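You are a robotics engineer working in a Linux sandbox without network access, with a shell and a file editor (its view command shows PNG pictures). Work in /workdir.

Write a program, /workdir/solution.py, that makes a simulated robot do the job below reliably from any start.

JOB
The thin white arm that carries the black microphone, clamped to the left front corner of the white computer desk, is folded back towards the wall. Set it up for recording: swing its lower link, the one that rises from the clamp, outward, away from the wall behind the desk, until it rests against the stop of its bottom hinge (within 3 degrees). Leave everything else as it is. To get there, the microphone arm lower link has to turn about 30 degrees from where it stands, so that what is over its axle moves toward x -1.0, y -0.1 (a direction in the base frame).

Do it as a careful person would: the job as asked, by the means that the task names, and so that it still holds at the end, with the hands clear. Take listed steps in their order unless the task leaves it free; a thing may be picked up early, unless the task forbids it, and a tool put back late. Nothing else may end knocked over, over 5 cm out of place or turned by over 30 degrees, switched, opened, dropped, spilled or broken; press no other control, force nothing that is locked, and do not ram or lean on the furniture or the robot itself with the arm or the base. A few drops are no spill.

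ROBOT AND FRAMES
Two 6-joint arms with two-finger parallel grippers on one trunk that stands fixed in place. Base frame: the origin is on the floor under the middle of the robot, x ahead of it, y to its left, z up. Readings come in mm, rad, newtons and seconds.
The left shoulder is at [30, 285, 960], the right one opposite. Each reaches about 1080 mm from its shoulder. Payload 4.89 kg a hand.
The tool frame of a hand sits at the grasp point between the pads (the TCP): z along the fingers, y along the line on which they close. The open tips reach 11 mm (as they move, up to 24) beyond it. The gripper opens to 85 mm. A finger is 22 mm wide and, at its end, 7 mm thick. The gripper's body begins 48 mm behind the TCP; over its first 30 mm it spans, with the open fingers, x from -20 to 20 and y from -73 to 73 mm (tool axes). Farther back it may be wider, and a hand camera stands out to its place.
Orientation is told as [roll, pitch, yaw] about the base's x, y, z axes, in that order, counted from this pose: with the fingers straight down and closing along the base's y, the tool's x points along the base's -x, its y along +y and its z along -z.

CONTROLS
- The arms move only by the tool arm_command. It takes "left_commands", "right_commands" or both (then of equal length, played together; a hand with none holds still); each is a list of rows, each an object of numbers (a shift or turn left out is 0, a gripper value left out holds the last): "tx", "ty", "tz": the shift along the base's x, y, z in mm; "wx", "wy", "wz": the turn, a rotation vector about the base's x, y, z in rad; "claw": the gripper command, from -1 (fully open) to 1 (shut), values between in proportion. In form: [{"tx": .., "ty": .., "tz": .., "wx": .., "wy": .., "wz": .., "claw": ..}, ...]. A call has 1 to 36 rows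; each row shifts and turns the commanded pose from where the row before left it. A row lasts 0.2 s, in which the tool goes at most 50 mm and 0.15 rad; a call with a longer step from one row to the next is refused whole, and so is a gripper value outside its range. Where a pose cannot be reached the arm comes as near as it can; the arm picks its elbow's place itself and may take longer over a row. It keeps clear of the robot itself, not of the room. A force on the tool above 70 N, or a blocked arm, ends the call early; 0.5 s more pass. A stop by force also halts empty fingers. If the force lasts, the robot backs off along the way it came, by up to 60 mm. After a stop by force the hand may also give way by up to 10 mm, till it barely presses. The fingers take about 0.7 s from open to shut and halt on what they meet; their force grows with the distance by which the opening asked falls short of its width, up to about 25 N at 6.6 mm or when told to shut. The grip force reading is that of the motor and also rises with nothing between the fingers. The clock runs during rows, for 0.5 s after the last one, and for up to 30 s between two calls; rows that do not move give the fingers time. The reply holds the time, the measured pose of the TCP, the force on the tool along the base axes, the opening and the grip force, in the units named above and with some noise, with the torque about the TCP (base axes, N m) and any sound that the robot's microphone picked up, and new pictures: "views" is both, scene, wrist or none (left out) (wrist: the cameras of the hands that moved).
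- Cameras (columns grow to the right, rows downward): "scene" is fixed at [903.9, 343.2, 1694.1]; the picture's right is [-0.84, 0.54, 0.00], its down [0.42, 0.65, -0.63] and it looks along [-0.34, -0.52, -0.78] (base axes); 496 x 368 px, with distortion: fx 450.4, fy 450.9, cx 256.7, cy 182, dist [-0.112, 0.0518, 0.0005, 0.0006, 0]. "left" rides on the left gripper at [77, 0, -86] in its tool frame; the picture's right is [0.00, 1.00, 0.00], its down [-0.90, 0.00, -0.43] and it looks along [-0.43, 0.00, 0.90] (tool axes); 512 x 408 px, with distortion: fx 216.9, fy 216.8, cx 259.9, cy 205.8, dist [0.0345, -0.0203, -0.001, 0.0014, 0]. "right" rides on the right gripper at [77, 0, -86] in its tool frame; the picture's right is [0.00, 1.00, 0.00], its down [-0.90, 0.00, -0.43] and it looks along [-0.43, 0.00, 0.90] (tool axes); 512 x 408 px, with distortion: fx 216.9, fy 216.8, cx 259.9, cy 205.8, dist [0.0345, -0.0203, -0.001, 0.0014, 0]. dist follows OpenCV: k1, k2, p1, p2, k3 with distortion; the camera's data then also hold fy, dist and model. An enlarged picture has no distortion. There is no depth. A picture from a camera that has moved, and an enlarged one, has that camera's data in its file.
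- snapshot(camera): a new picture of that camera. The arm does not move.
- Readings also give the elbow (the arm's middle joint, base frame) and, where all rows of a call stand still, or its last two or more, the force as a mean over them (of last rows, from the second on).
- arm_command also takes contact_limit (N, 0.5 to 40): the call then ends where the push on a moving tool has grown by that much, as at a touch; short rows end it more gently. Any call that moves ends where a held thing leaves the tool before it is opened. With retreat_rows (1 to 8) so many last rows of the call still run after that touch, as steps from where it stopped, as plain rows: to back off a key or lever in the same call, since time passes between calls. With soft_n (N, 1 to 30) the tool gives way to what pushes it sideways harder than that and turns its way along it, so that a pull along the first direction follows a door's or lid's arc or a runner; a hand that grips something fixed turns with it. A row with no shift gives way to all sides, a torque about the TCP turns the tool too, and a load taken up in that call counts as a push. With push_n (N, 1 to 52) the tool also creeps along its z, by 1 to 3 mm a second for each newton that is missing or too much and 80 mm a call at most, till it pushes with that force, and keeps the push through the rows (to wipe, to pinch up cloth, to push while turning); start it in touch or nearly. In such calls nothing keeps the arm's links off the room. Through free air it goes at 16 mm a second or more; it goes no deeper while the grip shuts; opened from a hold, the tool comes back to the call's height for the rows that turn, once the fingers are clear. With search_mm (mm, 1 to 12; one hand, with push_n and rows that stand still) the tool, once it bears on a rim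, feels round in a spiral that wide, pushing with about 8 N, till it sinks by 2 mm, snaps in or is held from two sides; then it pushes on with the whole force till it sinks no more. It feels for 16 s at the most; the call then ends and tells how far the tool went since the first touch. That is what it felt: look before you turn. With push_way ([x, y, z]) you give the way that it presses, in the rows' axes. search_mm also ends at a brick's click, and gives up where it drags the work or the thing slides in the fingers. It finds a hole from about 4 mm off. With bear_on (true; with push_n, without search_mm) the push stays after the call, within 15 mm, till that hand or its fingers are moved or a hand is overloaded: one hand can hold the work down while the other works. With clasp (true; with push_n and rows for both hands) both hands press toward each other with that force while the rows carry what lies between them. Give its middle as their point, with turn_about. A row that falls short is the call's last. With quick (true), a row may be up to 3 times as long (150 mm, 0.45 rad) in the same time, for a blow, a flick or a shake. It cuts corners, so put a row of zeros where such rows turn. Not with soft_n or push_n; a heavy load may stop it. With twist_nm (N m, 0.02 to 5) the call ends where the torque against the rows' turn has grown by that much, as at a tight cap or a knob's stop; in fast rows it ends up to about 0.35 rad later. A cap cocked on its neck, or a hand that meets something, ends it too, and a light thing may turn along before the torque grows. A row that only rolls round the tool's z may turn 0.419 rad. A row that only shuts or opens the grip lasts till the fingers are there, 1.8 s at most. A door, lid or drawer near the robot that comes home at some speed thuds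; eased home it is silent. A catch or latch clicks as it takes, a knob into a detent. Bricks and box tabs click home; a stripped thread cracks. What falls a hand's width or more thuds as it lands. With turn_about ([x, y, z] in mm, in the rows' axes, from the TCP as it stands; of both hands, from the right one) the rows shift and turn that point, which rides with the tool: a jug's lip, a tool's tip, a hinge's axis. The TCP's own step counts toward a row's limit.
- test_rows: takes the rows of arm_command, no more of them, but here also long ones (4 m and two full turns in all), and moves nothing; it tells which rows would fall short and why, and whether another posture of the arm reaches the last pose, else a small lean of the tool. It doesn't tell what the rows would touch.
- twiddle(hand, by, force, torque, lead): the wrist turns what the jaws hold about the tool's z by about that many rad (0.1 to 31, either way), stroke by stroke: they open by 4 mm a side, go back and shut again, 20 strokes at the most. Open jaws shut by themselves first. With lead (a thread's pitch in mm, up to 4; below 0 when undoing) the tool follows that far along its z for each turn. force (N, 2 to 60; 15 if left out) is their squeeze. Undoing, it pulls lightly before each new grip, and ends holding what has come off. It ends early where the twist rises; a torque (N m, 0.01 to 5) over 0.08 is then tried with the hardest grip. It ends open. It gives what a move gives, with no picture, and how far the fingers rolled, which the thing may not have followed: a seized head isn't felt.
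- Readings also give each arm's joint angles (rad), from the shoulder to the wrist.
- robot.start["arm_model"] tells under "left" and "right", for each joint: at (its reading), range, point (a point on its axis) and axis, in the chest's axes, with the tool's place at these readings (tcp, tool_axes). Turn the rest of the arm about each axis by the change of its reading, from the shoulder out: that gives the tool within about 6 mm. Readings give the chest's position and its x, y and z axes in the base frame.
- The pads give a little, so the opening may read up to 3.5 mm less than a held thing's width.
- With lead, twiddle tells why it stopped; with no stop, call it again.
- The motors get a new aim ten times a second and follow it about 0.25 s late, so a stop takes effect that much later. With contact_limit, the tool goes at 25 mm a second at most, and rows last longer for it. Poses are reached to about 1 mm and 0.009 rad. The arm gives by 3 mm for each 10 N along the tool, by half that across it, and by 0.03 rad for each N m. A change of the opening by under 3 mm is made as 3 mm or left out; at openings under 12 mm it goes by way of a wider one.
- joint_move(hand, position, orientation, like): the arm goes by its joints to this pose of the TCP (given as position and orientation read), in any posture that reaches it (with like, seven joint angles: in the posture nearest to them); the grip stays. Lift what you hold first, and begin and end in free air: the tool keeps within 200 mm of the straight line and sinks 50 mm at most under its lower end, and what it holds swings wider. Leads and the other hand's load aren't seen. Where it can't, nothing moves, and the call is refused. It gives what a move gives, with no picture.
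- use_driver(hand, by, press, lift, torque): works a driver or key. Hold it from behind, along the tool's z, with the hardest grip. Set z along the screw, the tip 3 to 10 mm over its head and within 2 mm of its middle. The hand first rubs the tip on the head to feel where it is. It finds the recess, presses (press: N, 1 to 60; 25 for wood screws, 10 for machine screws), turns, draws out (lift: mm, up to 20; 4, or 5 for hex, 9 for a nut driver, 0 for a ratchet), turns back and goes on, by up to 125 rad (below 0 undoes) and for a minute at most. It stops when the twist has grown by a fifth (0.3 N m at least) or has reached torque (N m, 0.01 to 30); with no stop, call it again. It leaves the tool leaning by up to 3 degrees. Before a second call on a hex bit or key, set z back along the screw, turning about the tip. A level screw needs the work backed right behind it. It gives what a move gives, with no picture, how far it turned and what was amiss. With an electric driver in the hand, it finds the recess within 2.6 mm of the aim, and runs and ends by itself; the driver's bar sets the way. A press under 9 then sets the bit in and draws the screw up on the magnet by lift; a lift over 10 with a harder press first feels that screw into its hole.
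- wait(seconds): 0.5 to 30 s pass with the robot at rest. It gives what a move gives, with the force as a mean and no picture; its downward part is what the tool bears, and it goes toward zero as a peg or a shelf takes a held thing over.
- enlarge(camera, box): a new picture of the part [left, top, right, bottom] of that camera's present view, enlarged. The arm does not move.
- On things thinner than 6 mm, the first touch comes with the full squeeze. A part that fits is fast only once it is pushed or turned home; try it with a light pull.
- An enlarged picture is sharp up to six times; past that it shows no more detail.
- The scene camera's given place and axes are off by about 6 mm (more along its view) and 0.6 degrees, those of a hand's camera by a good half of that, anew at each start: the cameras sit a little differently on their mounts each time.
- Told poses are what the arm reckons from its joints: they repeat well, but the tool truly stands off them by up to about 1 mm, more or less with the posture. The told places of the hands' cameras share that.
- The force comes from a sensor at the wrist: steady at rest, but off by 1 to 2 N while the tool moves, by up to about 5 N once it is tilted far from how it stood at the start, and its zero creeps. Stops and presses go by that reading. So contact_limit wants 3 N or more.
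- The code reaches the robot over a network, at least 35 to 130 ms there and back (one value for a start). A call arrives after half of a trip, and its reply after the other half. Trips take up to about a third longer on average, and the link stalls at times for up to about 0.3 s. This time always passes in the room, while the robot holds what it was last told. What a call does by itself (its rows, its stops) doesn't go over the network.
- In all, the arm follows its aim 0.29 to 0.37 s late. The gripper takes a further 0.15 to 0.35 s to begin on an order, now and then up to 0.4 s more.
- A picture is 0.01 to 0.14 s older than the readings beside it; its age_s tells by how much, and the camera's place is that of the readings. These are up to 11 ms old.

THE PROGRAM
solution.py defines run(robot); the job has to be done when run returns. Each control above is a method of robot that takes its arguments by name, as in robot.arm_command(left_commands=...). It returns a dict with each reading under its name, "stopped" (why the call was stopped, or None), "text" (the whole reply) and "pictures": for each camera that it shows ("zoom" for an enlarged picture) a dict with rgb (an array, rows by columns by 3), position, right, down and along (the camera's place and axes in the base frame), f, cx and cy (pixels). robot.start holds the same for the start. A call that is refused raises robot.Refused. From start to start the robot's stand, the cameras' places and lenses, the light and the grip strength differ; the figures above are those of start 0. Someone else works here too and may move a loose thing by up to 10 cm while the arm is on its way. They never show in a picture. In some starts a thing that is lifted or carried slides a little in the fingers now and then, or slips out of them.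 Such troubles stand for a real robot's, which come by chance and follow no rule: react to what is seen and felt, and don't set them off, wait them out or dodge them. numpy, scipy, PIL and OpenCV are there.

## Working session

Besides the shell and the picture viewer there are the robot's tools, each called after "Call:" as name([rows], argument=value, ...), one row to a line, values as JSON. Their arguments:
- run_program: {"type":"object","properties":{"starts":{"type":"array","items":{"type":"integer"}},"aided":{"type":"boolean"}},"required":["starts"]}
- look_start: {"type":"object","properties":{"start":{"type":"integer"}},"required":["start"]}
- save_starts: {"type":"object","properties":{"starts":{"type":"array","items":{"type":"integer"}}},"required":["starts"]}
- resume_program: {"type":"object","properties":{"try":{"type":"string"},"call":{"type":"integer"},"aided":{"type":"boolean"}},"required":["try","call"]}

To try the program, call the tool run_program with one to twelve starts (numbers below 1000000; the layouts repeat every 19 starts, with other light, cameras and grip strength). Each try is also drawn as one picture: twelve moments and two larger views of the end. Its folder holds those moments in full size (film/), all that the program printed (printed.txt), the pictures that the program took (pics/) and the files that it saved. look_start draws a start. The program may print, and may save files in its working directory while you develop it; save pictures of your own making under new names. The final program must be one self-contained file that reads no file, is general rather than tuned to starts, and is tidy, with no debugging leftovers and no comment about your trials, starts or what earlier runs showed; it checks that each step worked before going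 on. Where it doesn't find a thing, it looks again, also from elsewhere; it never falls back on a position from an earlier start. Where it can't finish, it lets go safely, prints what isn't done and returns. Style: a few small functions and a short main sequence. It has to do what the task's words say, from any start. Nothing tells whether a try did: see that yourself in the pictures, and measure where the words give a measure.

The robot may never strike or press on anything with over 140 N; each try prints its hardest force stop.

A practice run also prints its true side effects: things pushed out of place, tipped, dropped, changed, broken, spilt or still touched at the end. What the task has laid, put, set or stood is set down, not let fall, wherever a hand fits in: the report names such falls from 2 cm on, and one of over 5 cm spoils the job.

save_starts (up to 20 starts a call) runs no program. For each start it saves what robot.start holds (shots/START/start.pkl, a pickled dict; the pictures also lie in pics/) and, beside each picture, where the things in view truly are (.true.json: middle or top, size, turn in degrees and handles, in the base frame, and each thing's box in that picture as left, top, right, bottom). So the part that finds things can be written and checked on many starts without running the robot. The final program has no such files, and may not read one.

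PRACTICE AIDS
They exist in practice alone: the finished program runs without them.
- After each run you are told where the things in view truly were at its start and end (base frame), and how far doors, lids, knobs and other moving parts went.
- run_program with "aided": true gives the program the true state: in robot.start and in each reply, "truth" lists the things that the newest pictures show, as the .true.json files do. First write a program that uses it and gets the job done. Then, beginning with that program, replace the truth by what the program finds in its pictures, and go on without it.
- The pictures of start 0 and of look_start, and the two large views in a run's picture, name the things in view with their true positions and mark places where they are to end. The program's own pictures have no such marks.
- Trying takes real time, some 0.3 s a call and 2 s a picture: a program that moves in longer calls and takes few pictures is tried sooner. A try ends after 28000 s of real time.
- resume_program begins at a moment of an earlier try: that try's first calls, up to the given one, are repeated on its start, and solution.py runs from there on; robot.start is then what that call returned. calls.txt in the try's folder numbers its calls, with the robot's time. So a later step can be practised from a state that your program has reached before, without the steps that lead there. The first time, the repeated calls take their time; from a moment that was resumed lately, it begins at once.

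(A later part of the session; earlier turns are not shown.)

View /workdir/pics/m_right_0.png

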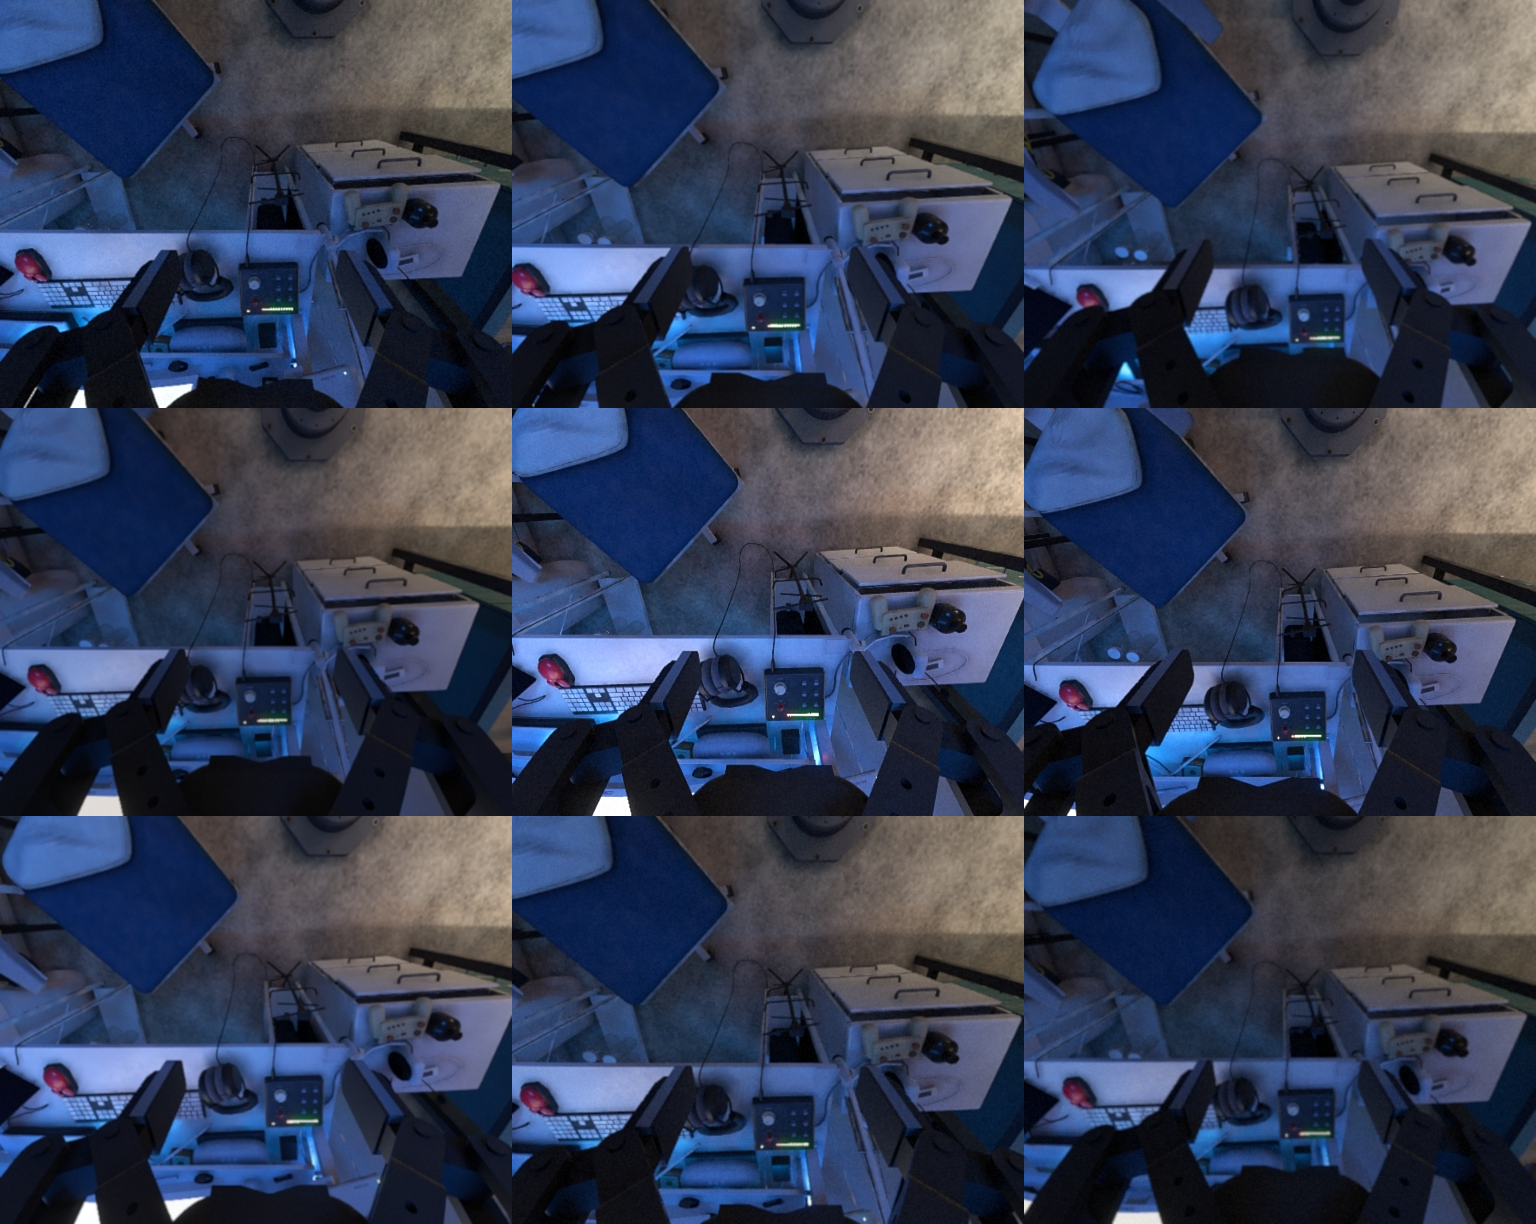

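View /workdir/pics/m_left_0.png

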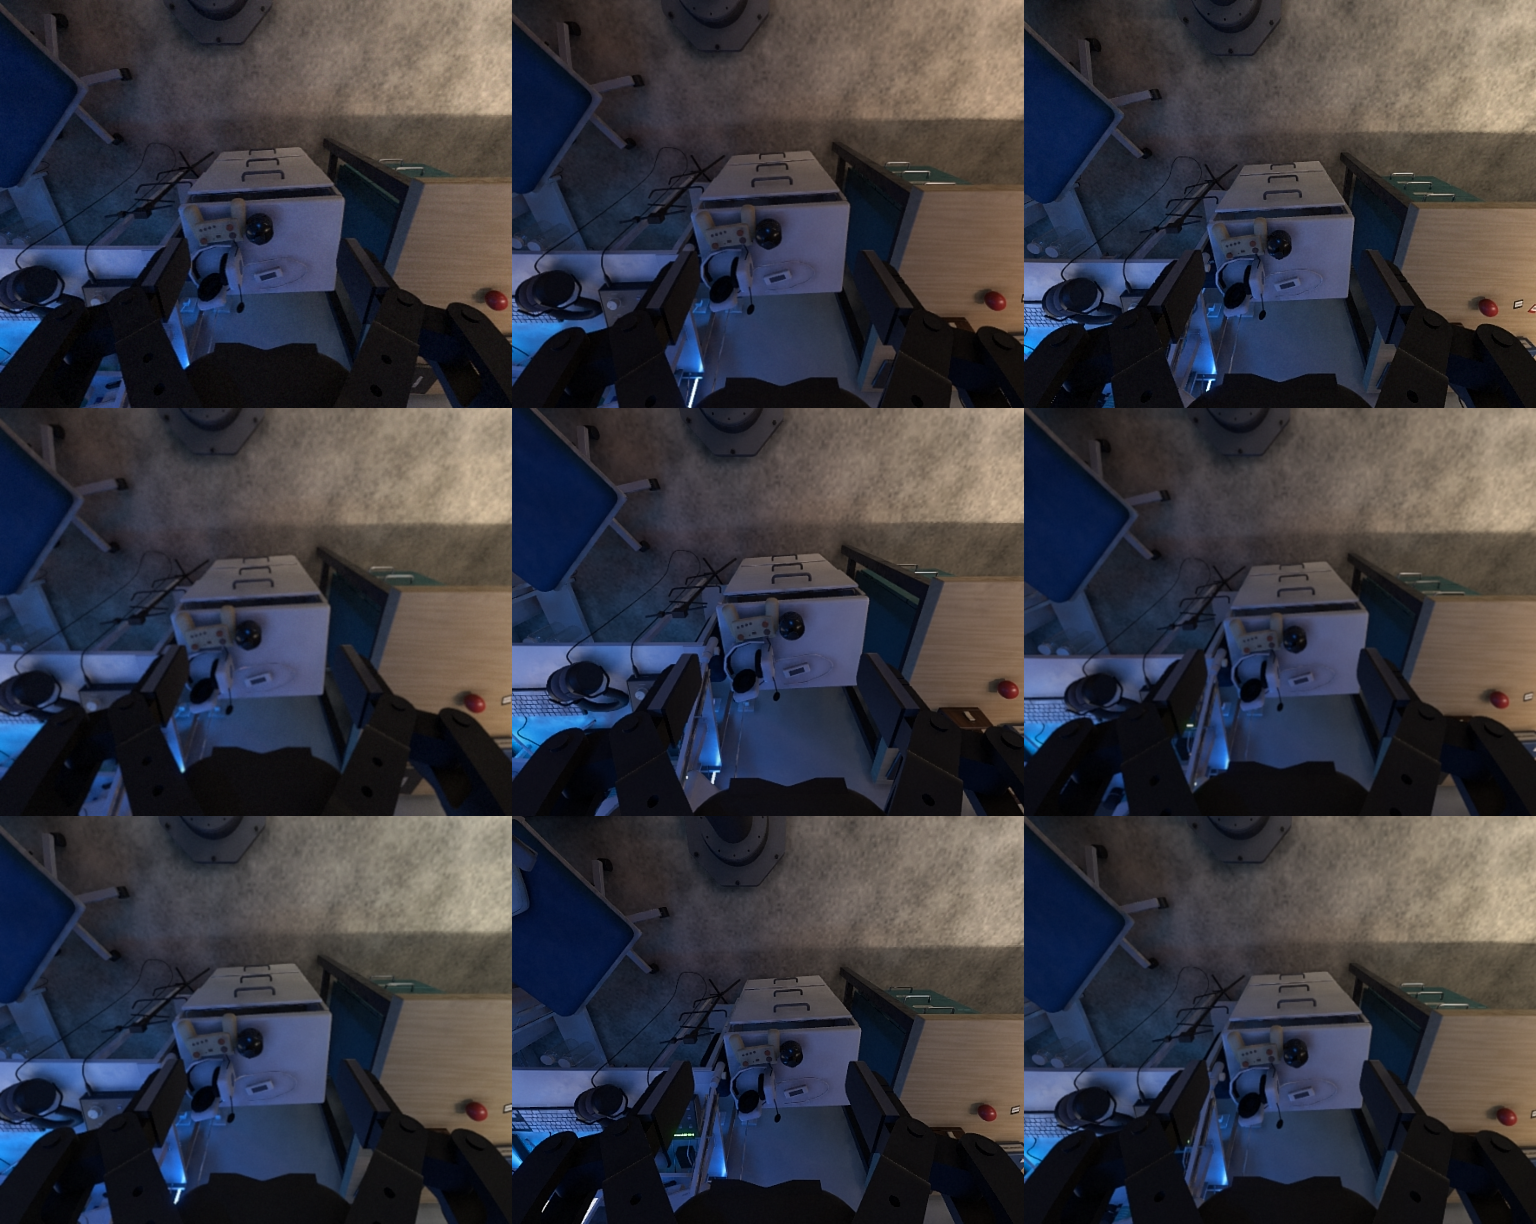

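```bash
mkdir -p /workdir/dev && cd /workdir && cat > dev/base.py <<'EOF'
import numpy as np, pickle
from scipy.spatial.transform import Rotation as Rot
DOWN = np.diag([-1.0, 1.0, -1.0])
def unit(v):
    v = np.asarray(v, float); return v / np.linalg.norm(v)
def pose(r, hand):
    return np.array(r[hand + "_position"], float), Rot.from_euler("xyz", r[hand + "_orientation"]).as_matrix() @ DOWN
def rows_to(p0, R0, p1, R1, n=None, claw=None, step=40, turn=0.12):
    d = np.asarray(p1) - p0; w = Rot.from_matrix(R1 @ R0.T).as_rotvec()
    n = n or max(1, int(np.ceil(max(np.linalg.norm(d) / step, np.linalg.norm(w) / turn))))
    row = dict(zip(("tx", "ty", "tz", "wx", "wy", "wz"), map(float, np.r_[d, w] / n)))
    if claw is not None: row["claw"] = claw
    return [dict(row) for _ in range(n)]
def ypr(yaw, pitch, roll=0):
    """tool pointing at heading yaw, pitch above level, camera below"""
    return Rot.from_euler("ZYX", [yaw, -pitch, roll], degrees=True).as_matrix() @ Rot.from_euler("y", -90, degrees=True).as_matrix() @ DOWN
class Bot:
    def __init__(s, robot): s.robot = robot; s.r = robot.start; s.log = []
    def go(s, hand, p, R, views=None, claw=None, **kw):
        rows = rows_to(*pose(s.r, hand), p, R, claw=claw)
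        while rows:
            a = {hand + "_commands": rows[:36]}; rows = rows[36:]
            if views and not rows: a["views"] = views
            s.r = s.robot.arm_command(**a, **kw)
        q, Q = pose(s.r, hand)
        print(hand, "at", q, "err", np.round(np.linalg.norm(q - p), 1), np.round(Rot.from_matrix(Q @ R.T).magnitude(), 3), s.r["stopped"], s.r[hand + "_joint angles"], s.r[hand + "_elbow"], s.r[hand+"_ft_force"])
        s.log.append(s.r)
        return s.r
    def save(s, name="log.pkl"):
        pickle.dump([dict(x) for x in s.log], open(name, "wb"))
EOF
cat dev/base.py > solution.py; cat >> solution.py <<'EOF'
def run(robot):
    b = Bot(robot)
    print(robot.start.get("truth"))
    b.go("right", [500, -450, 1100], DOWN)
    b.go("left", [520, 300, 1050], DOWN)
    b.go("left", [600, 250, 1050], ypr(-40, -25), views="both")
    b.go("right", [600, -380, 1050], ypr(40, -25), views="wrist")
    b.go("left", [600, 250, 1150], ypr(-60, 0), views="wrist")
    b.go("right", [600, -380, 1150], ypr(60, 0), views="wrist")
    b.go("left", [700, 120, 1000], ypr(-40, -25), views="wrist")
    b.go("right", [700, -250, 1000], ypr(40, -25), views="wrist")
    b.go("left", [680, -20, 1020], ypr(0, -25), views="both")
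    b.save()
EOF
```

```text
(no output)
```

Call:
run_program(starts=[0], aided=true)

```text
start 0: the program ran to its end; ended at 18 s after 9 calls; force stops 0; side effects: none; picture: runs/003_start0/film.png
truly, at the start (base frame, mm): microphone arm lower link middle [891.0, -55.0, 976.0], turned to 20.0 degrees (shut -10.0, open 25.0); microphone cable middle [694.0, -105.0, 1340.0]; game controller left stick middle [731.0, 102.0, 754.0], turned to 0.0 degrees (shut 0.0, open 22.0); black scent bottle middle [748.0, 175.0, 744.0], turned -90.0 degrees
truly, at the end (base frame, mm): microphone arm lower link middle [891.0, -55.0, 976.0], turned to 20.0 degrees (shut -10.0, open 25.0); microphone arm swivel middle [815.0, -59.0, 788.0], turned to -0.0 degrees (shut -50.0, open 35.0); game controller right stick middle [771.0, 33.0, 754.0], turned to 0.0 degrees (shut 0.0, open 22.0); game controller left stick middle [731.0, 102.0, 754.0], turned to 0.0 degrees (shut 0.0, open 22.0); game controller link button middle [762.0, 70.0, 747.0], slid to -0.0 (shut 0.0, open 1.0); game controller middle [734.0, 66.0, 724.0], turned -81.0 degrees; microphone cable middle [694.0, -105.0, 1340.0]; white gaming headset middle [885.0, 51.0, 783.0], turned -90.0 degrees; audio interface dim key middle [922.0, -157.0, 788.0], slid to -0.0 (shut 0.0, open 2.0); microphone cable to the interface middle [922.0, -93.0, 758.0]; audio interface mute key middle [923.0, -190.0, 788.0], slid to -0.0 (shut 0.0, open 2.0); audio interface mono key middle [956.0, -189.0, 796.0], slid to -0.0 (shut 0.0, open 2.0); audio interface monitor knob middle [934.0, -256.0, 797.0], turned to 180.0 degrees (shut 0.0, open 270.0); headphone plug middle [884.0, -276.0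, 765.0], turned -88.0 degrees; audio interface middle [969.0, -215.0, 781.0], turned -88.0 degrees; audio interface gain knob middle [992.0, -254.0, 811.0], turned to 0.0 degrees (shut 0.0, open 270.0)
truly, parts that move: microphone arm lower link turns from -10 (shut) to 25 (open) degrees: 20 at the start, 20 to 20 on the way, 20 at the end; game controller left stick turns from 0 (shut) to 22 (open) degrees: 0 at the start, 0 to 0 on the way, 0 at the end; game controller A button slides from 0 (shut) to 1 (open) mm: -0 at the start, -0 to -0 on the way, -0 at the end; game controller link button slides from 0 (shut) to 1 (open) mm: -0 at the start, -0 to -0 on the way, -0 at the end; game controller right stick turns from 0 (shut) to 22 (open) degrees: 0 at the start, 0 to 0 on the way, 0 at the end; audio interface monitor knob turns from 0 (shut) to 270 (open) degrees: 180 at the start, 180 to 180 on the way, 180 at the end; microphone arm swivel turns from -50 (shut) to 35 (open) degrees: -0 at the start, -0 to -0 on the way, -0 at the end; audio interface dim key slides from 0 (shut) to 2 (open) mm: -0 at the start, -0 to -0 on the way, -0 at the end
[{'name': 'microphone arm lower link', 'centre': [891.0, -55.0, 976.0], 'handles': [[876.0, -56.0, 959.0]], 'moves': 'turns', 'axis': [-0.08, 1.0, 0.0], 'pivot': [815.0, -59.0, 785.0], 'now': 20.0, 'shut_open': [-10.0, 25.0]}, {'name': 'microphone cable', 'centre': [694.0, -105.0, 1340.0], 'corners': [[759.0, -87.0, 1360.0], [760.0, -81.0, 1365.0], [645.0, -124.0, 1356.0], [645.0, -125.0, 1363.0]], 'top_z': 1383.0}, {'name': 'game controller left stick', 'centre': [731.0, 102.0, 754.0], 'handles': [[731.0, 102.0, 755.0]], 'moves': 'turns', 'axis': [0.16, -0.99, 0.0], 'pivot': [731.0, 102.0, 737.0], 'now': 0.0, 'shut_open':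 [0.0, 22.0]}, {'name': 'black scent bottle', 'centre': [748.0, 175.0, 744.0], 'size': [68.0, 68.0, 87.0], 'yaw': -90.0, 'tilt': 0, 'foot_top_z': [700.0, 787.0]}]
right at [ 500.  -450.8 1100.2] err 0.8 0.004 None [-0.38, -0.166, 0.0, 1.831, 1.665, 1.567, -0.38] [-2.9, -386.9, 1379.1] [-0.5, -0.6, 0.2]
left at [ 519.6  300.5 1049.8] err 0.7 0.003 None [-0.033, -0.061, 0.0, 1.869, 1.81, 1.567, -0.033] [35.0, 412.0, 1384.0] [-0.2, -0.4, -0.5]
left at [ 600.3  249.7 1050.5] err 0.7 0.006 None [-0.286, 0.093, 0.0, 2.377, 3.344, 0.721, -0.567] [100.1, 423.8, 1383.1] [-0.9, -0.7, -0.4]
right at [ 599.6 -379.  1049.8] err 1.1 0.004 None [-0.618, -0.003, 0.0, 2.372, 2.868, 0.504, -1.018] [62.9, -413.2, 1384.9] [2.4, -0.1, -0.7]
left at [ 599.2  249.8 1149.2] err 1.1 0.008 None [-0.419, 0.358, 0.0, 2.114, 3.993, 0.108, -0.044] [199.1, 473.9, 1358.0] [-1.0, -1.7, -1.1]
right at [ 599.6 -379.7 1150.3] err 0.6 0.019 None [-0.686, 0.113, 0.0, 1.791, 0.445, 0.157, -3.028] [102.1, -445.0, 1381.8] [1.9, 0.0, -0.3]
left at [699.9 120.6 999.9] err 0.6 0.008 None [0.049, 0.496, 0.0, 2.03, 3.574, 0.986, -0.307] [262.1, 402.9, 1334.1] [-0.2, -1.0, -0.6]
right at [ 615.  -360.6 1129.4] err 190.3 0.488 None [-0.63, 0.023, 0.0, 1.984, 1.136, 0.087, -2.436] [71.9, -420.0, 1384.9] [2.9, -0.9, -0.7]
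left at [ 679.7  -20.2 1021.1] err 1.2 0.01 None [0.602, 0.613, 0.0, 1.716, 3.379, 2.101, 0.279] [258.0, 276.2, 1308.2] [-0.3, 0.2, -1.4]
```

```bash
cd /workdir && ls -R runs/003_start0; cat runs/003_start0/calls.txt | cut -c1-200
```

```text
runs/003_start0:
calls.txt
film
film.png
log.pkl
pics
printed.txt
solution.py

runs/003_start0/film:
00_0s.png
01_0s.png
02_6s.png
03_6s.png
04_6s.png
05_13s.png
06_13s.png
07_18s.png
08_18s.png
09_18s.png
10_18s.png
11_18s.png

runs/003_start0/pics:
000_left.json
000_left.png
000_right.json
000_right.png
000_scene.json
000_scene.png
003_left.json
003_left.png
003_scene.json
003_scene.png
004_right.json
004_right.png
005_left.json
005_left.png
006_right.json
006_right.png
008_left.json
008_left.png
009_right.json
009_right.png
010_left.json
010_left.png
010_scene.json
010_scene.png
1 1.9 s arm_command
2 3.3 s arm_command
3 6.2 s arm_command
4 9.1 s arm_command
5 10.9 s arm_command
6 13.0 s arm_command
7 14.8 s arm_command
8 15.9 s arm_command
9 17.8 s arm_command
```

View /workdir/runs/003_start0/film.png

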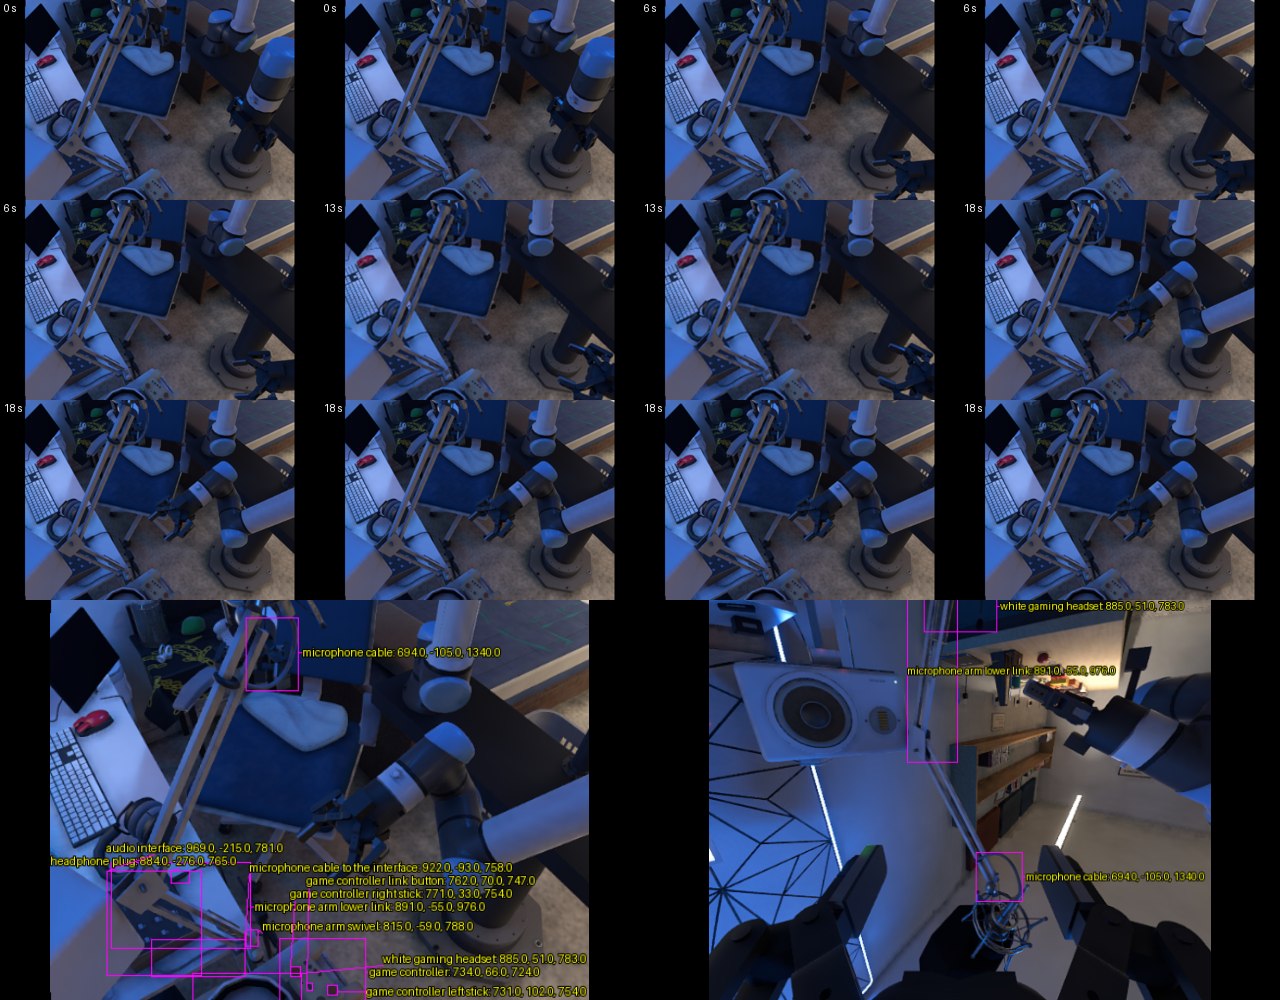

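```bash
cd /workdir && python3 -c "
from PIL import Image
import numpy as np
fs=['003_left','004_right','005_left','006_right','008_left','010_left']
ims=[np.array(Image.open(f'runs/003_start0/pics/{f}.png').convert('RGB'))[::-1,::-1] for f in fs]
ims=[(255*(i/255.)**0.6).astype(np.uint8) for i in ims]
M=np.vstack([np.hstack(ims[:3]),np.hstack(ims[3:])])
Image.fromarray(M).save('pics/a.png')
"
```

```text
(no output)
```

View /workdir/pics/a.png

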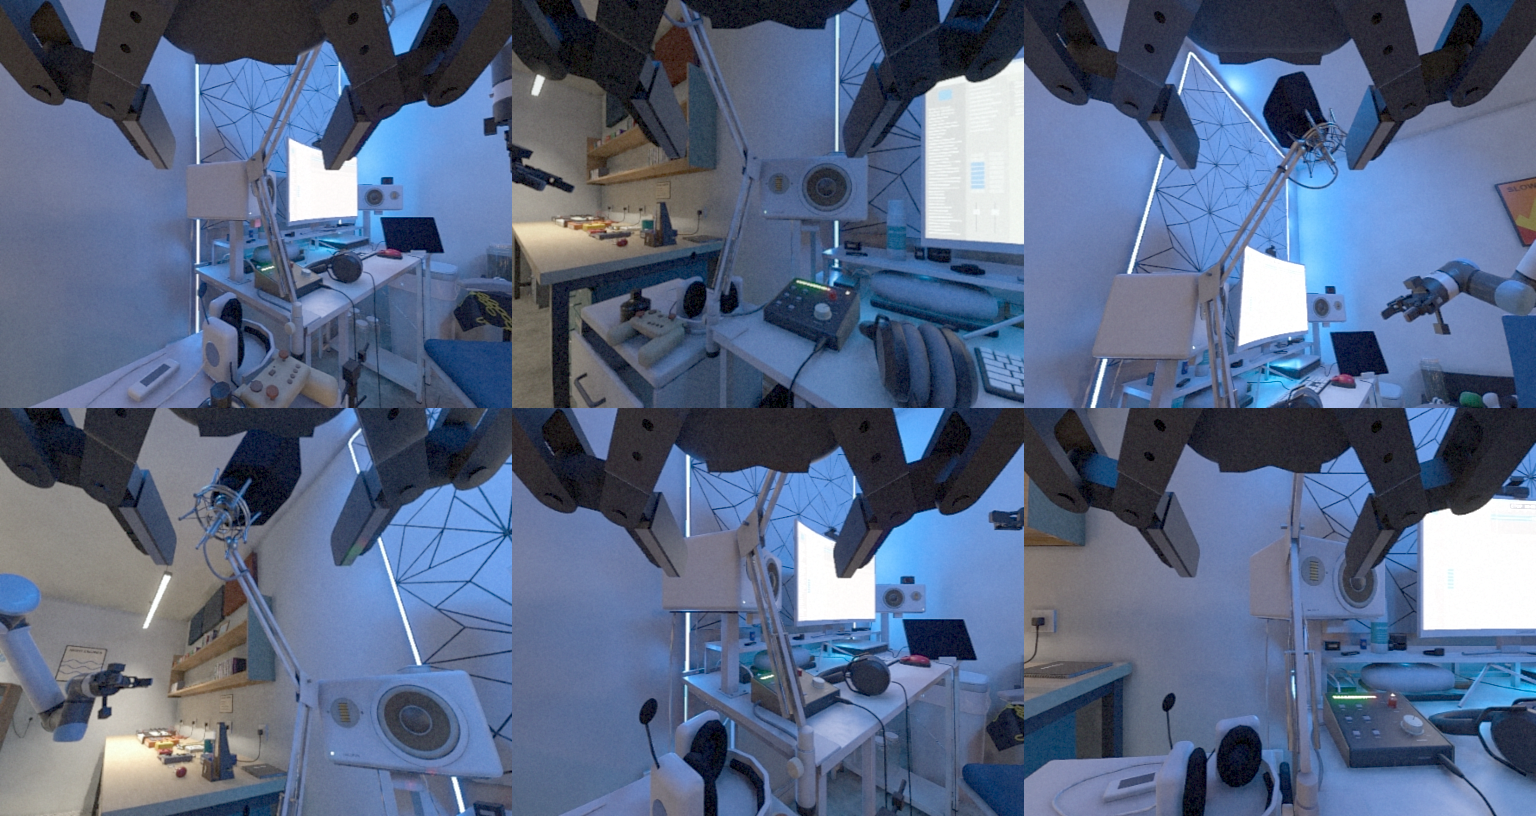

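```bash
cd /workdir && cat >> dev/base.py <<'EOF'
def project(pic, P):
    d = np.atleast_2d(P) - pic["position"]
    z = d @ pic["along"]; x = d @ pic["right"] / z; y = d @ pic["down"] / z
    k = pic.get("dist")
    if k is not None:
        r2 = x * x + y * y; g = 1 + k[0] * r2 + k[1] * r2 ** 2 + k[4] * r2 ** 3
        x, y = x * g + 2 * k[2] * x * y + k[3] * (r2 + 2 * x * x), y * g + k[2] * (r2 + 2 * y * y) + 2 * k[3] * x * y
    return np.stack([pic["f"] * x + pic["cx"], pic.get("fy", pic["f"]) * y + pic["cy"]], -1)
EOF
cat dev/base.py > solution.py; cat >> solution.py <<'EOF'
def zooms(b, hand):
    pic = b.r["pictures"][hand]
    for P, h in (([880, -55, 960], 110), ([830, -58, 830], 45), ([880, -55, 960], 45), ([935, -50, 1090], 45)):
        u, v = project(pic, np.array(P, float))[0]
        r = b.robot.enlarge(camera=hand, box=[int(max(0,u - h)), int(max(0,v - h)), int(min(511,u + h)), int(min(407,v + h))])
        b.log.append(r)
        z = r["pictures"]["zoom"]; print(r["text"][:300], z["rgb"].shape, {k: v for k, v in z.items() if k != "rgb"})
def run(robot):
    b = Bot(robot)
    b.go("right", [500, -450, 1100], DOWN)
    b.go("left", [520, 300, 1050], DOWN)
    b.go("left", [700, 120, 1000], ypr(-40, -30), views="wrist"); zooms(b, "left")
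    b.go("left", [850, 150, 1000], ypr(-70, -35), views="wrist"); zooms(b, "left")
    b.go("left", [700, 120, 1000], ypr(-40, -30))
    b.go("left", [700, -68, 1020], ypr(4.6, -35), views="wrist"); zooms(b, "left")
    b.go("left", [550, 200, 1020], ypr(0, -35))
    b.go("right", [600, -380, 1050], ypr(30, -45))
    b.go("right", [760, -250, 1020], ypr(55, -40), views="wrist"); zooms(b, "right")
    b.save()
EOF
```

```text
(no output)
```

Call:
run_program(starts=[0], aided=true)

```text
start 0: the program ran to its end; ended at 19 s after 25 calls; force stops 0; side effects: none; picture: runs/004_start0/film.png
truly, at the start (base frame, mm): microphone arm lower link middle [891.0, -55.0, 976.0], turned to 20.0 degrees (shut -10.0, open 25.0); microphone cable middle [694.0, -105.0, 1340.0]; game controller left stick middle [731.0, 102.0, 754.0], turned to 0.0 degrees (shut 0.0, open 22.0); black scent bottle middle [748.0, 175.0, 744.0], turned -90.0 degrees
truly, at the end (base frame, mm): microphone arm lower link middle [891.0, -55.0, 976.0], turned to 20.0 degrees (shut -10.0, open 25.0); audio interface monitor knob middle [934.0, -256.0, 797.0], turned to 180.0 degrees (shut 0.0, open 270.0); headphone plug middle [884.0, -276.0, 765.0], turned -88.0 degrees; audio interface mute key middle [923.0, -190.0, 788.0], slid to -0.0 (shut 0.0, open 2.0); audio interface dim key middle [922.0, -157.0, 788.0], slid to -0.0 (shut 0.0, open 2.0); audio interface mono key middle [956.0, -189.0, 796.0], slid to -0.0 (shut 0.0, open 2.0); microphone arm swivel middle [815.0, -59.0, 788.0], turned to -0.0 degrees (shut -50.0, open 35.0); audio interface low cut key middle [955.0, -156.0, 796.0], slid to -0.0 (shut 0.0, open 2.0); audio interface gain knob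 middle [992.0, -254.0, 811.0], turned to 0.0 degrees (shut 0.0, open 270.0); studio headphones middle [936.0, -403.0, 799.0], turned -70.0 degrees; audio interface pad middle [990.0, -187.0, 803.0], slid to -0.0 (shut 0.0, open 2.0); audio interface phantom key middle [988.0, -154.0, 803.0], slid to -0.0 (shut 0.0, open 2.0); audio interface middle [969.0, -215.0, 781.0], turned -88.0 degrees; game controller left stick middle [731.0, 102.0, 754.0], turned to 0.0 degrees (shut 0.0, open 22.0); microphone cable to the interface middle [922.0, -93.0, 758.0]; black scent bottle middle [748.0, 175.0, 744.0], turned -90.0 degrees
truly, parts that move: microphone arm lower link turns from -10 (shut) to 25 (open) degrees: 20 at the start, 20 to 20 on the way, 20 at the end; game controller left stick turns from 0 (shut) to 22 (open) degrees: 0 at the start, 0 to 0 on the way, 0 at the end; game controller link button slides from 0 (shut) to 1 (open) mm: -0 at the start, -0 to -0 on the way, -0 at the end; game controller C button slides from 0 (shut) to 1 (open) mm: -0 at the start, -0 to -0 on the way, -0 at the end; game controller right stick turns from 0 (shut) to 22 (open) degrees: 0 at the start, 0 to 0 on the way, 0 at the end; game controller D button slides from 0 (shut) to 1 (open) mm: -0 at the start, -0 to -0 on the way, -0 at the end; microphone arm swivel turns from -50 (shut) to 35 (open) degrees: -0 at the start, -0 to -0 on the way, -0 at the end; audio interface mute key slides from 0 (shut) to 2 (open) mm: -0 at the start, -0 to -0 on the way, -0 at the end
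 'cy': 200.4, 'age_s': 0.041}
4.64 times; it has an f, cx and cy of its own (410, 512, 3) {'position': array([ 586.1,  -78.9, 1007.2]), 'right': array([-0.0836,  0.9965,  0.001 ]), 'down': array([0.1717, 0.0133, 0.985 ]), 'along': array([ 0.9816,  0.0825, -0.1722]), 'f': 1006.2, 'cx': 260.5, 'cy': 694.8, 'age_s': 0.025}
4.56 times; it has an f, cx and cy of its own (410, 512, 3) {'position': array([ 586.1,  -78.8, 1007.2]), 'right': array([-8.330e-02,  9.966e-01,  9.000e-04]), 'down': array([0.1715, 0.0133, 0.985 ]), 'along': array([ 0.9816,  0.0822, -0.1721]), 'f': 988.0, 'cx': 260.2, 'cy': 194.7, 'age_s': 0.028}
4.60 times; it has an f, cx and cy of its own (410, 512, 3) {'position': array([ 586.1,  -78.9, 1007.1]), 'right': array([-0.083 ,  0.9966,  0.001 ]), 'down': array([0.1715, 0.0133, 0.985 ]), 'along': array([ 0.9816,  0.0819, -0.1721]), 'f': 998.5, 'cx': 260.5, 'cy': -221.5, 'age_s': 0.045}
left at [ 549.2  200.  1019.6] err 0.9 0.005 None [0.269, 0.084, 0.0, 2.386, 3.414, 1.785, 0.155] [91.9, 403.7, 1384.1] [0.5, -0.3, -1.0]
right at [ 599.7 -379.7 1050.5] err 0.7 0.007 None [-0.459, -0.115, 0.0, 2.246, 2.635, 0.948, -0.813] [19.1, -392.0, 1382.0] [1.8, 0.0, -0.2]
right at [ 760.4 -250.  1020. ] err 0.4 0.004 None [-0.197, 0.396, 0.0, 1.772, 2.62, 0.791, -0.972] [223.0, -445.0, 1351.9] [1.3, 0.5, -0.7]
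1.88 times; it has an f, cx and cy of its own (410, 512, 3) {'position': array([ 693.7, -344.6, 1015.2]), 'right': array([-0.819 ,  0.5738, -0.0016]), 'down': array([0.1407, 0.2033, 0.969 ]), 'along': array([ 0.5563,  0.7934, -0.2473]), 'f': 406.8, 'cx': 241.5, 'cy': 169.0, 'age_s': 0.039}
4.59 times; it has an f, cx and cy of its own (410, 512, 3) {'position': array([ 693.7, -344.6, 1015.1]), 'right': array([-0.8189,  0.5739, -0.0017]), 'down': array([0.1405, 0.2031, 0.969 ]), 'along': array([ 0.5565,  0.7933, -0.247 ]), 'f': 995.6, 'cx': 105.1, 'cy': 495.0, 'age_s': 0.043}
4.56 times; it has an f, cx and cy of its own (410, 512, 3) {'position': array([ 693.7, -344.5, 1015.1]), 'right': array([-0.8188,  0.5741, -0.0016]), 'down': array([0.1405, 0.203 , 0.9691]), 'along': array([ 0.5566,  0.7932, -0.2469]), 'f': 988.9, 'cx': 219.3, 'cy': 117.3, 'age_s': 0.037}
4.61 times; it has an f, cx and cy of its own (410, 512, 3) {'position': array([ 693.7, -344.5, 1015.1]), 'right': array([-0.8186,  0.5743, -0.0016]), 'down': array([0.1405, 0.2028, 0.9691]), 'along': array([ 0.5569,  0.7931, -0.2467]), 'f': 1000.4, 'cx': 338.3, 'cy': -267.9, 'age_s': 0.03}
```

```bash
cd /workdir && grep " at " runs/004_start0/printed.txt; python3 -c "
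from PIL import Image
import numpy as np,pickle
L=pickle.load(open('runs/004_start0/log.pkl','rb'))
Z=[r['pictures']['zoom']['rgb'] for r in L if 'zoom' in r.get('pictures',{})]
ims=[(255*(i[::-1,::-1]/255.)**0.6).astype(np.uint8)[:,56:456] for i in Z]
print([i.shape for i in ims])
for k in range(2):
    M=np.vstack([np.hstack([x[:408] for x in ims[8*k:8*k+4]]),np.hstack([x[:408] for x in ims[8*k+4:8*k+8]])])
    Image.fromarray(M).save(f'pics/a{k}.png')
"
```

```text
right at [ 499.3 -450.3 1099.9] err 0.8 0.004 None [-0.38, -0.168, 0.0, 1.833, 1.665, 1.567, -0.38] [-2.9, -386.9, 1379.1] [-0.3, -0.5, 0.2]
left at [ 519.5  300.3 1050.2] err 0.6 0.003 None [-0.033, -0.061, 0.0, 1.868, 1.808, 1.567, -0.033] [35.0, 412.0, 1384.0] [-0.2, 0.0, -0.3]
left at [700.4 119.8 999.2] err 0.9 0.004 None [0.066, 0.447, 0.0, 2.012, 3.41, 1.037, -0.351] [243.1, 400.8, 1343.1] [0.0, -1.3, -0.6]
left at [ 849.9  149.7 1001. ] err 1.0 0.001 None [-0.07, 0.702, 0.0, 1.351, 2.426, 0.665, -1.108] [333.9, 432.1, 1285.1] [-0.6, -1.3, -0.2]
left at [699.9 120.7 999.7] err 0.8 0.007 None [0.063, 0.449, 0.0, 2.016, 3.419, 1.03, -0.353] [243.1, 401.1, 1343.1] [-0.2, -1.1, -0.9]
left at [ 700.   -68.6 1020.3] err 0.7 0.009 None [0.651, 0.653, 0.0, 1.48, 2.941, 2.15, 0.482] [261.0, 258.1, 1297.0] [-0.1, 0.3, -1.6]
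left at [ 549.2  200.  1019.6] err 0.9 0.005 None [0.269, 0.084, 0.0, 2.386, 3.414, 1.785, 0.155] [91.9, 403.7, 1384.1] [0.5, -0.3, -1.0]
right at [ 599.7 -379.7 1050.5] err 0.7 0.007 None [-0.459, -0.115, 0.0, 2.246, 2.635, 0.948, -0.813] [19.1, -392.0, 1382.0] [1.8, 0.0, -0.2]
right at [ 760.4 -250.  1020. ] err 0.4 0.004 None [-0.197, 0.396, 0.0, 1.772, 2.62, 0.791, -0.972] [223.0, -445.0, 1351.9] [1.3, 0.5, -0.7]
[(410, 400, 3), (410, 400, 3), (410, 400, 3), (410, 400, 3), (410, 400, 3), (410, 400, 3), (410, 400, 3), (410, 400, 3), (410, 400, 3), (410, 400, 3), (410, 400, 3), (410, 400, 3), (410, 400, 3), (410, 400, 3), (410, 400, 3), (410, 400, 3)]
```

View /workdir/pics/a0.png

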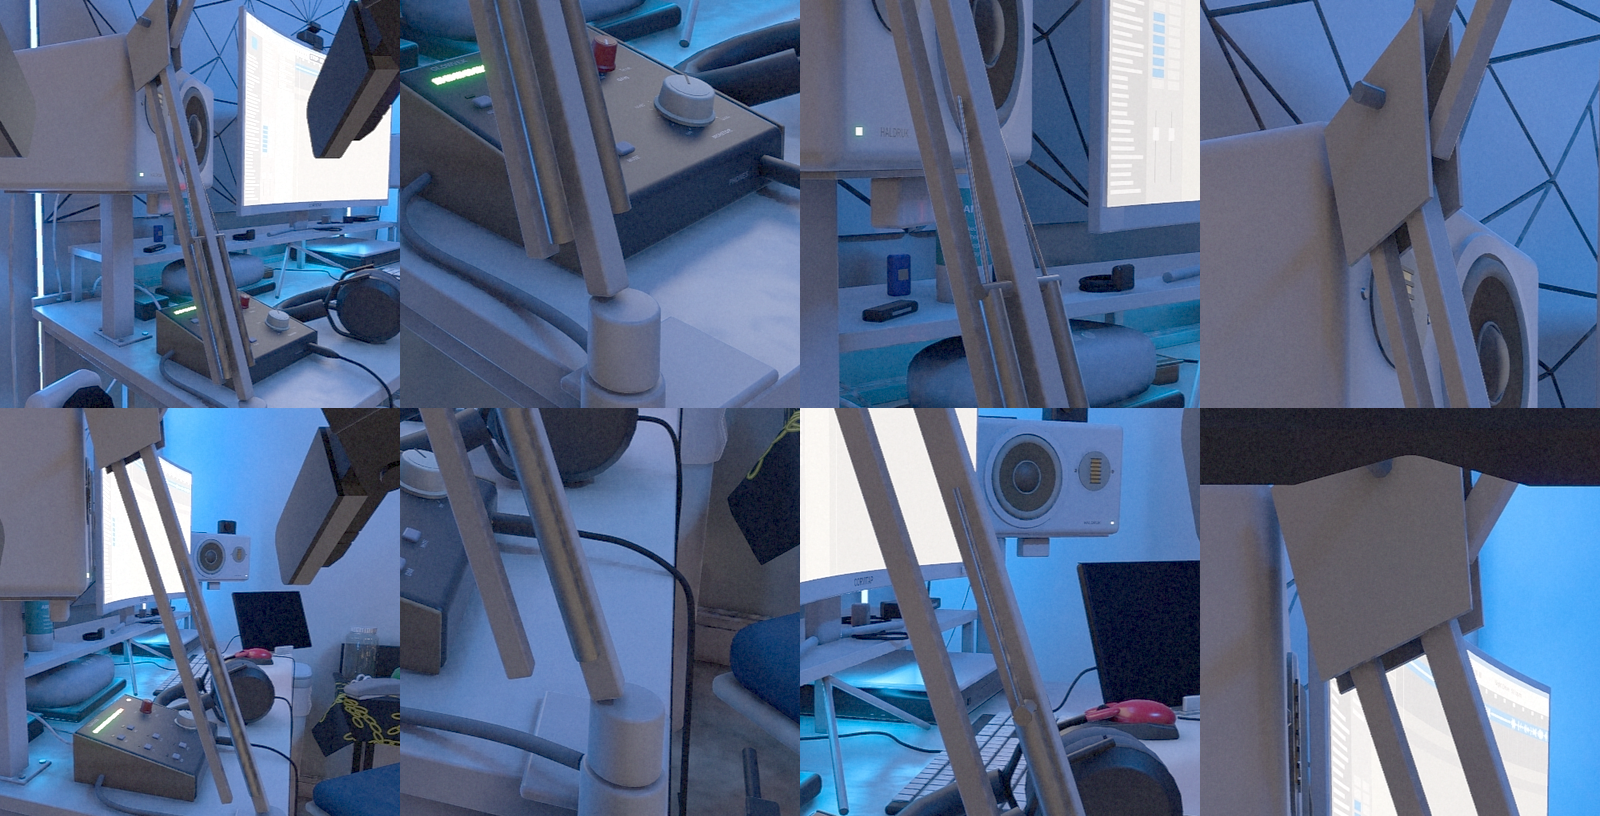

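View /workdir/pics/a1.png

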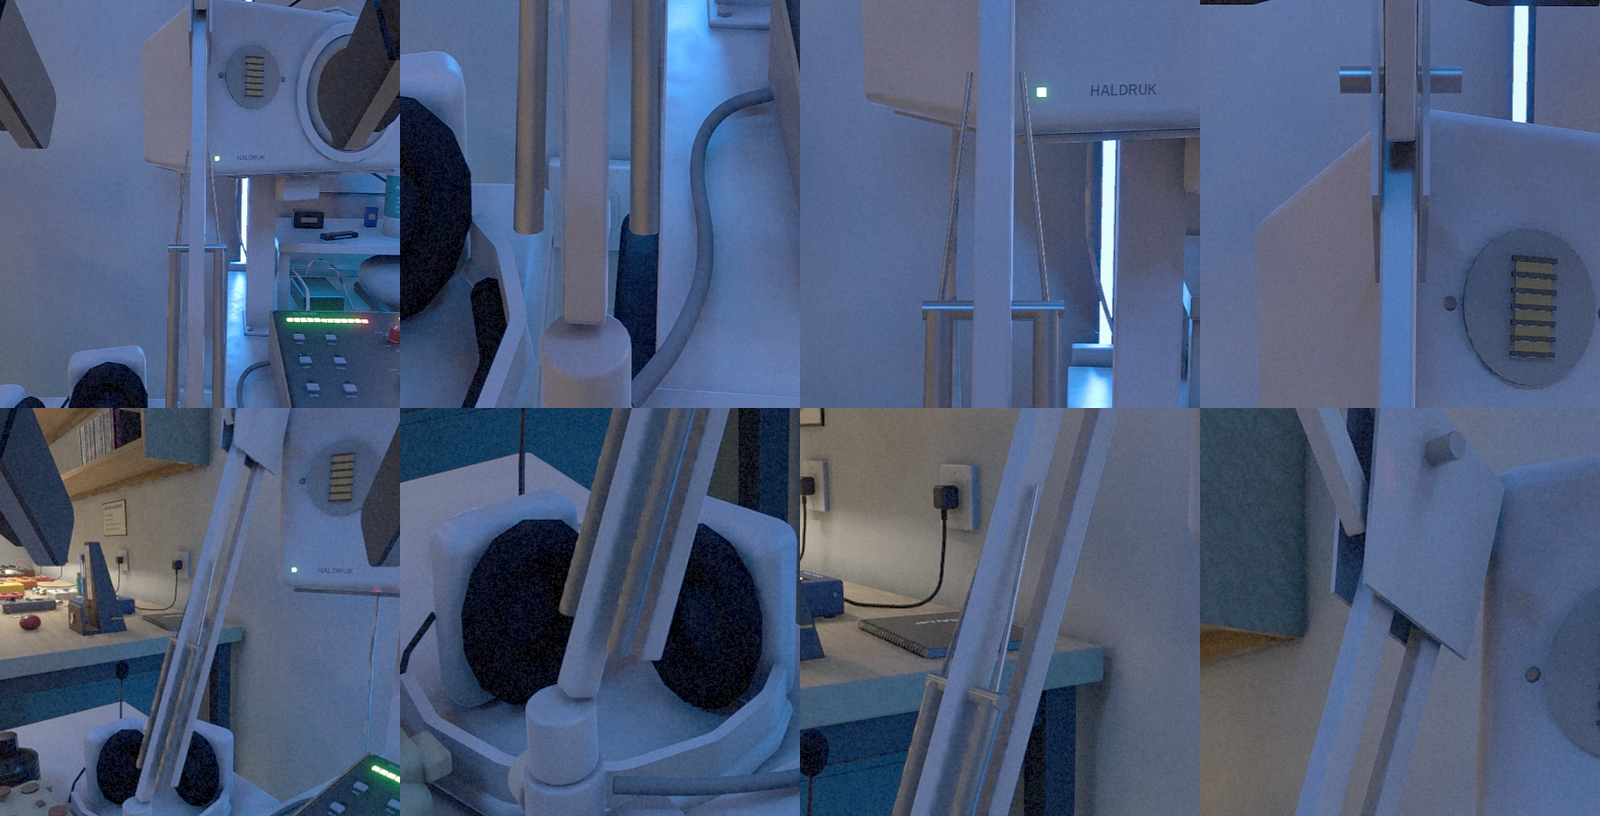

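```bash
cd /workdir && cat > dev/geo.py <<'EOF'
import sys; sys.path.insert(0,'/workdir/dev')
from base import *
import cv2, json
def ray(pic,u,v):
    K=np.array([[pic['f'],0,pic['cx']],[0,pic.get('fy',pic['f']),pic['cy']],[0,0,1.]])
    x,y=cv2.undistortPoints(np.array([[[u,v]]],float),K,np.array(pic.get('dist',np.zeros(5)),float))[0,0]
    return np.array(pic['position'],float),unit(x*np.array(pic['right'])+y*np.array(pic['down'])+np.array(pic['along']))
def tri(rays):
    A=sum(np.eye(3)-np.outer(d,d) for o,d in rays); b=sum((np.eye(3)-np.outer(d,d))@o for o,d in rays)
    p=np.linalg.solve(A,b); return p,[round(float(np.linalg.norm(np.cross(p-o,d))),1) for o,d in rays]
PIV=np.array([815.,-59,785]); AX=unit([-0.08,1,0]); FW=np.cross(AX,[0,0,1.])
def frame(t):
    t=np.radians(t); up=np.sin(t)*FW+np.cos(t)*np.array([0,0,1.]); return np.stack([np.cross(AX,up),AX,up],1)
def loc(p): return np.round(frame(20).T@(p-PIV),1)
EOF
cat > /tmp/m.py <<'EOF'
import sys; sys.path.insert(0,'/workdir/dev')
from geo import *
L=pickle.load(open('runs/003_start0/log.pkl','rb'))
a=L[4]['pictures']['left']; b=L[5]['pictures']['right']
fl=lambda u,v:(511-u,407-v)
for n,(p,q) in {'mic centre':((1290-1024,108),(262,470-408)),'mount':((1322-1024,142),(222,512-408)),'cable low':((1315-1024,188),(222,581-408)),'elbow':((1212-1024,280),(305,695-408)),'tie':((1283-1024,169),(238,573-408)),'mic top':((1293-1024,75),(285,436-408))}.items():
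    P,e=tri([ray(a,*fl(*p)),ray(b,*fl(*q))]); print(n,P.round(),e,loc(P), 'end',(PIV+frame(-10)@loc(P)).round())
L=pickle.load(open('runs/004_start0/log.pkl','rb'))
Z=[r['pictures']['zoom'] for r in L if 'zoom' in r.get('pictures',{})]
def zp(k,x,y):
    return ray(Z[k],511-(x%400+56),409-(y%408))
def onplane(r,n,d):
    o,v=r; return o+v*((d+ (PIV-o)@n)/(v@n))
F=frame(20)
print('side view')
for n,k,x,y,yy in [('front bar bottom',5,605,697,0),('rear bottom',5,520,675,0),('spring bottom',5,585,658,18),('pin',6,1025,712,23),('wire top',6,957,490,8),('plate low front',7,1472,610,9),('plate low rear',7,1315,678,9),
  ('front L',6,915,410,6),('front R',6,975,410,-6),('rear L',6,835,410,6),('rear R',6,875,410,-6)]:
    print(n,loc(onplane(zp(k,x,y),AX,yy)))
print('front view')
for n,k,x,y,xx in [('bar L',9,565,200,-6),('bar R',9,607,200,-6),('spr LL',9,515,200,0),('spr LR',9,544,200,0),('spr RL',9,632,200,0),('spr RR',9,658,200,0),('spr bottom',9,530,234,0),('bar bottom',9,585,324,-6),('pin L',10,922,305,0),('pin R',10,1065,305,0),('wiretop',10,971,72,0),('bar L',10,975,200,-6),('bar R',10,1011,200,-6),('plate',11,1375,280,20),('plate',11,1425,280,20),('knobL',11,1340,80,10),('knobR',11,1461,80,10)]:
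    print(n,loc(onplane(zp(k,x,y),F[:,0],xx)))
EOF
python3 /tmp/m.py
```

```text
mic centre [ 774. -145. 1653.] [1.1, 1.1] [-341.6  -82.5  799.9] end [ 348. -179. 1513.]
mount [ 677. -129. 1460.] [1.6, 1.6] [-365.8  -58.7  585.1] end [ 359. -154. 1298.]
cable low [ 697.  -97. 1311.] [0.2, 0.2] [-293.4  -28.2  452.7] end [ 451. -116. 1180.]
elbow [ 936.  -50. 1111.] [9.4, 9.4] [  2.7  -0.9 347.8] end [ 758.  -65. 1128.]
tie [ 755.  -61. 1366.] [5.5, 5.5] [-254.9    2.5  525.2] end [ 474.  -84. 1258.]
mic top [ 805. -173. 1831.] [36.8, 36.8] [-375.7 -113.3  976.2] end [ 286. -215. 1681.]
side view
front bar bottom [ 5.5  0.  18.1]
rear bottom [30.3  0.  30.8]
spring bottom [ 4.4 18.  41.9]
pin [ -0.   23.  156.3]
wire top [  0.3   8.  226.5]
plate low front [-13.   9. 314.]
plate low rear [ 39.3   9.  316.4]
front L [  5.    6.  254.3]
front R [-11.   -6.  249.3]
rear L [ 29.2   6.  264. ]
rear R [ 19.6  -6.  261.5]
front view
bar L [-6.   7.4 49.9]
bar R [-6.  -3.8 49.9]
spr LL [-0.  21.1 48.2]
spr LR [-0.  13.3 48.2]
spr RL [  0.  -10.6  48.3]
spr RR [ -0.  -17.7  48.3]
spr bottom [-0.  17.  39.6]
bar bottom [-6.   2.  19.7]
pin L [ -0.   21.1 155. ]
pin R [ -0.  -21.1 155. ]
wiretop [ -0.    6.9 226.7]
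bar L [ -6.    5.4 185.4]
bar R [ -6.   -5.2 185.4]
plate [ 20.    6.1 306.1]
plate [ 20.  -10.8 306.1]
knobL [ 10.   18.  374.3]
knobR [ 10.  -23.2 374.2]
```

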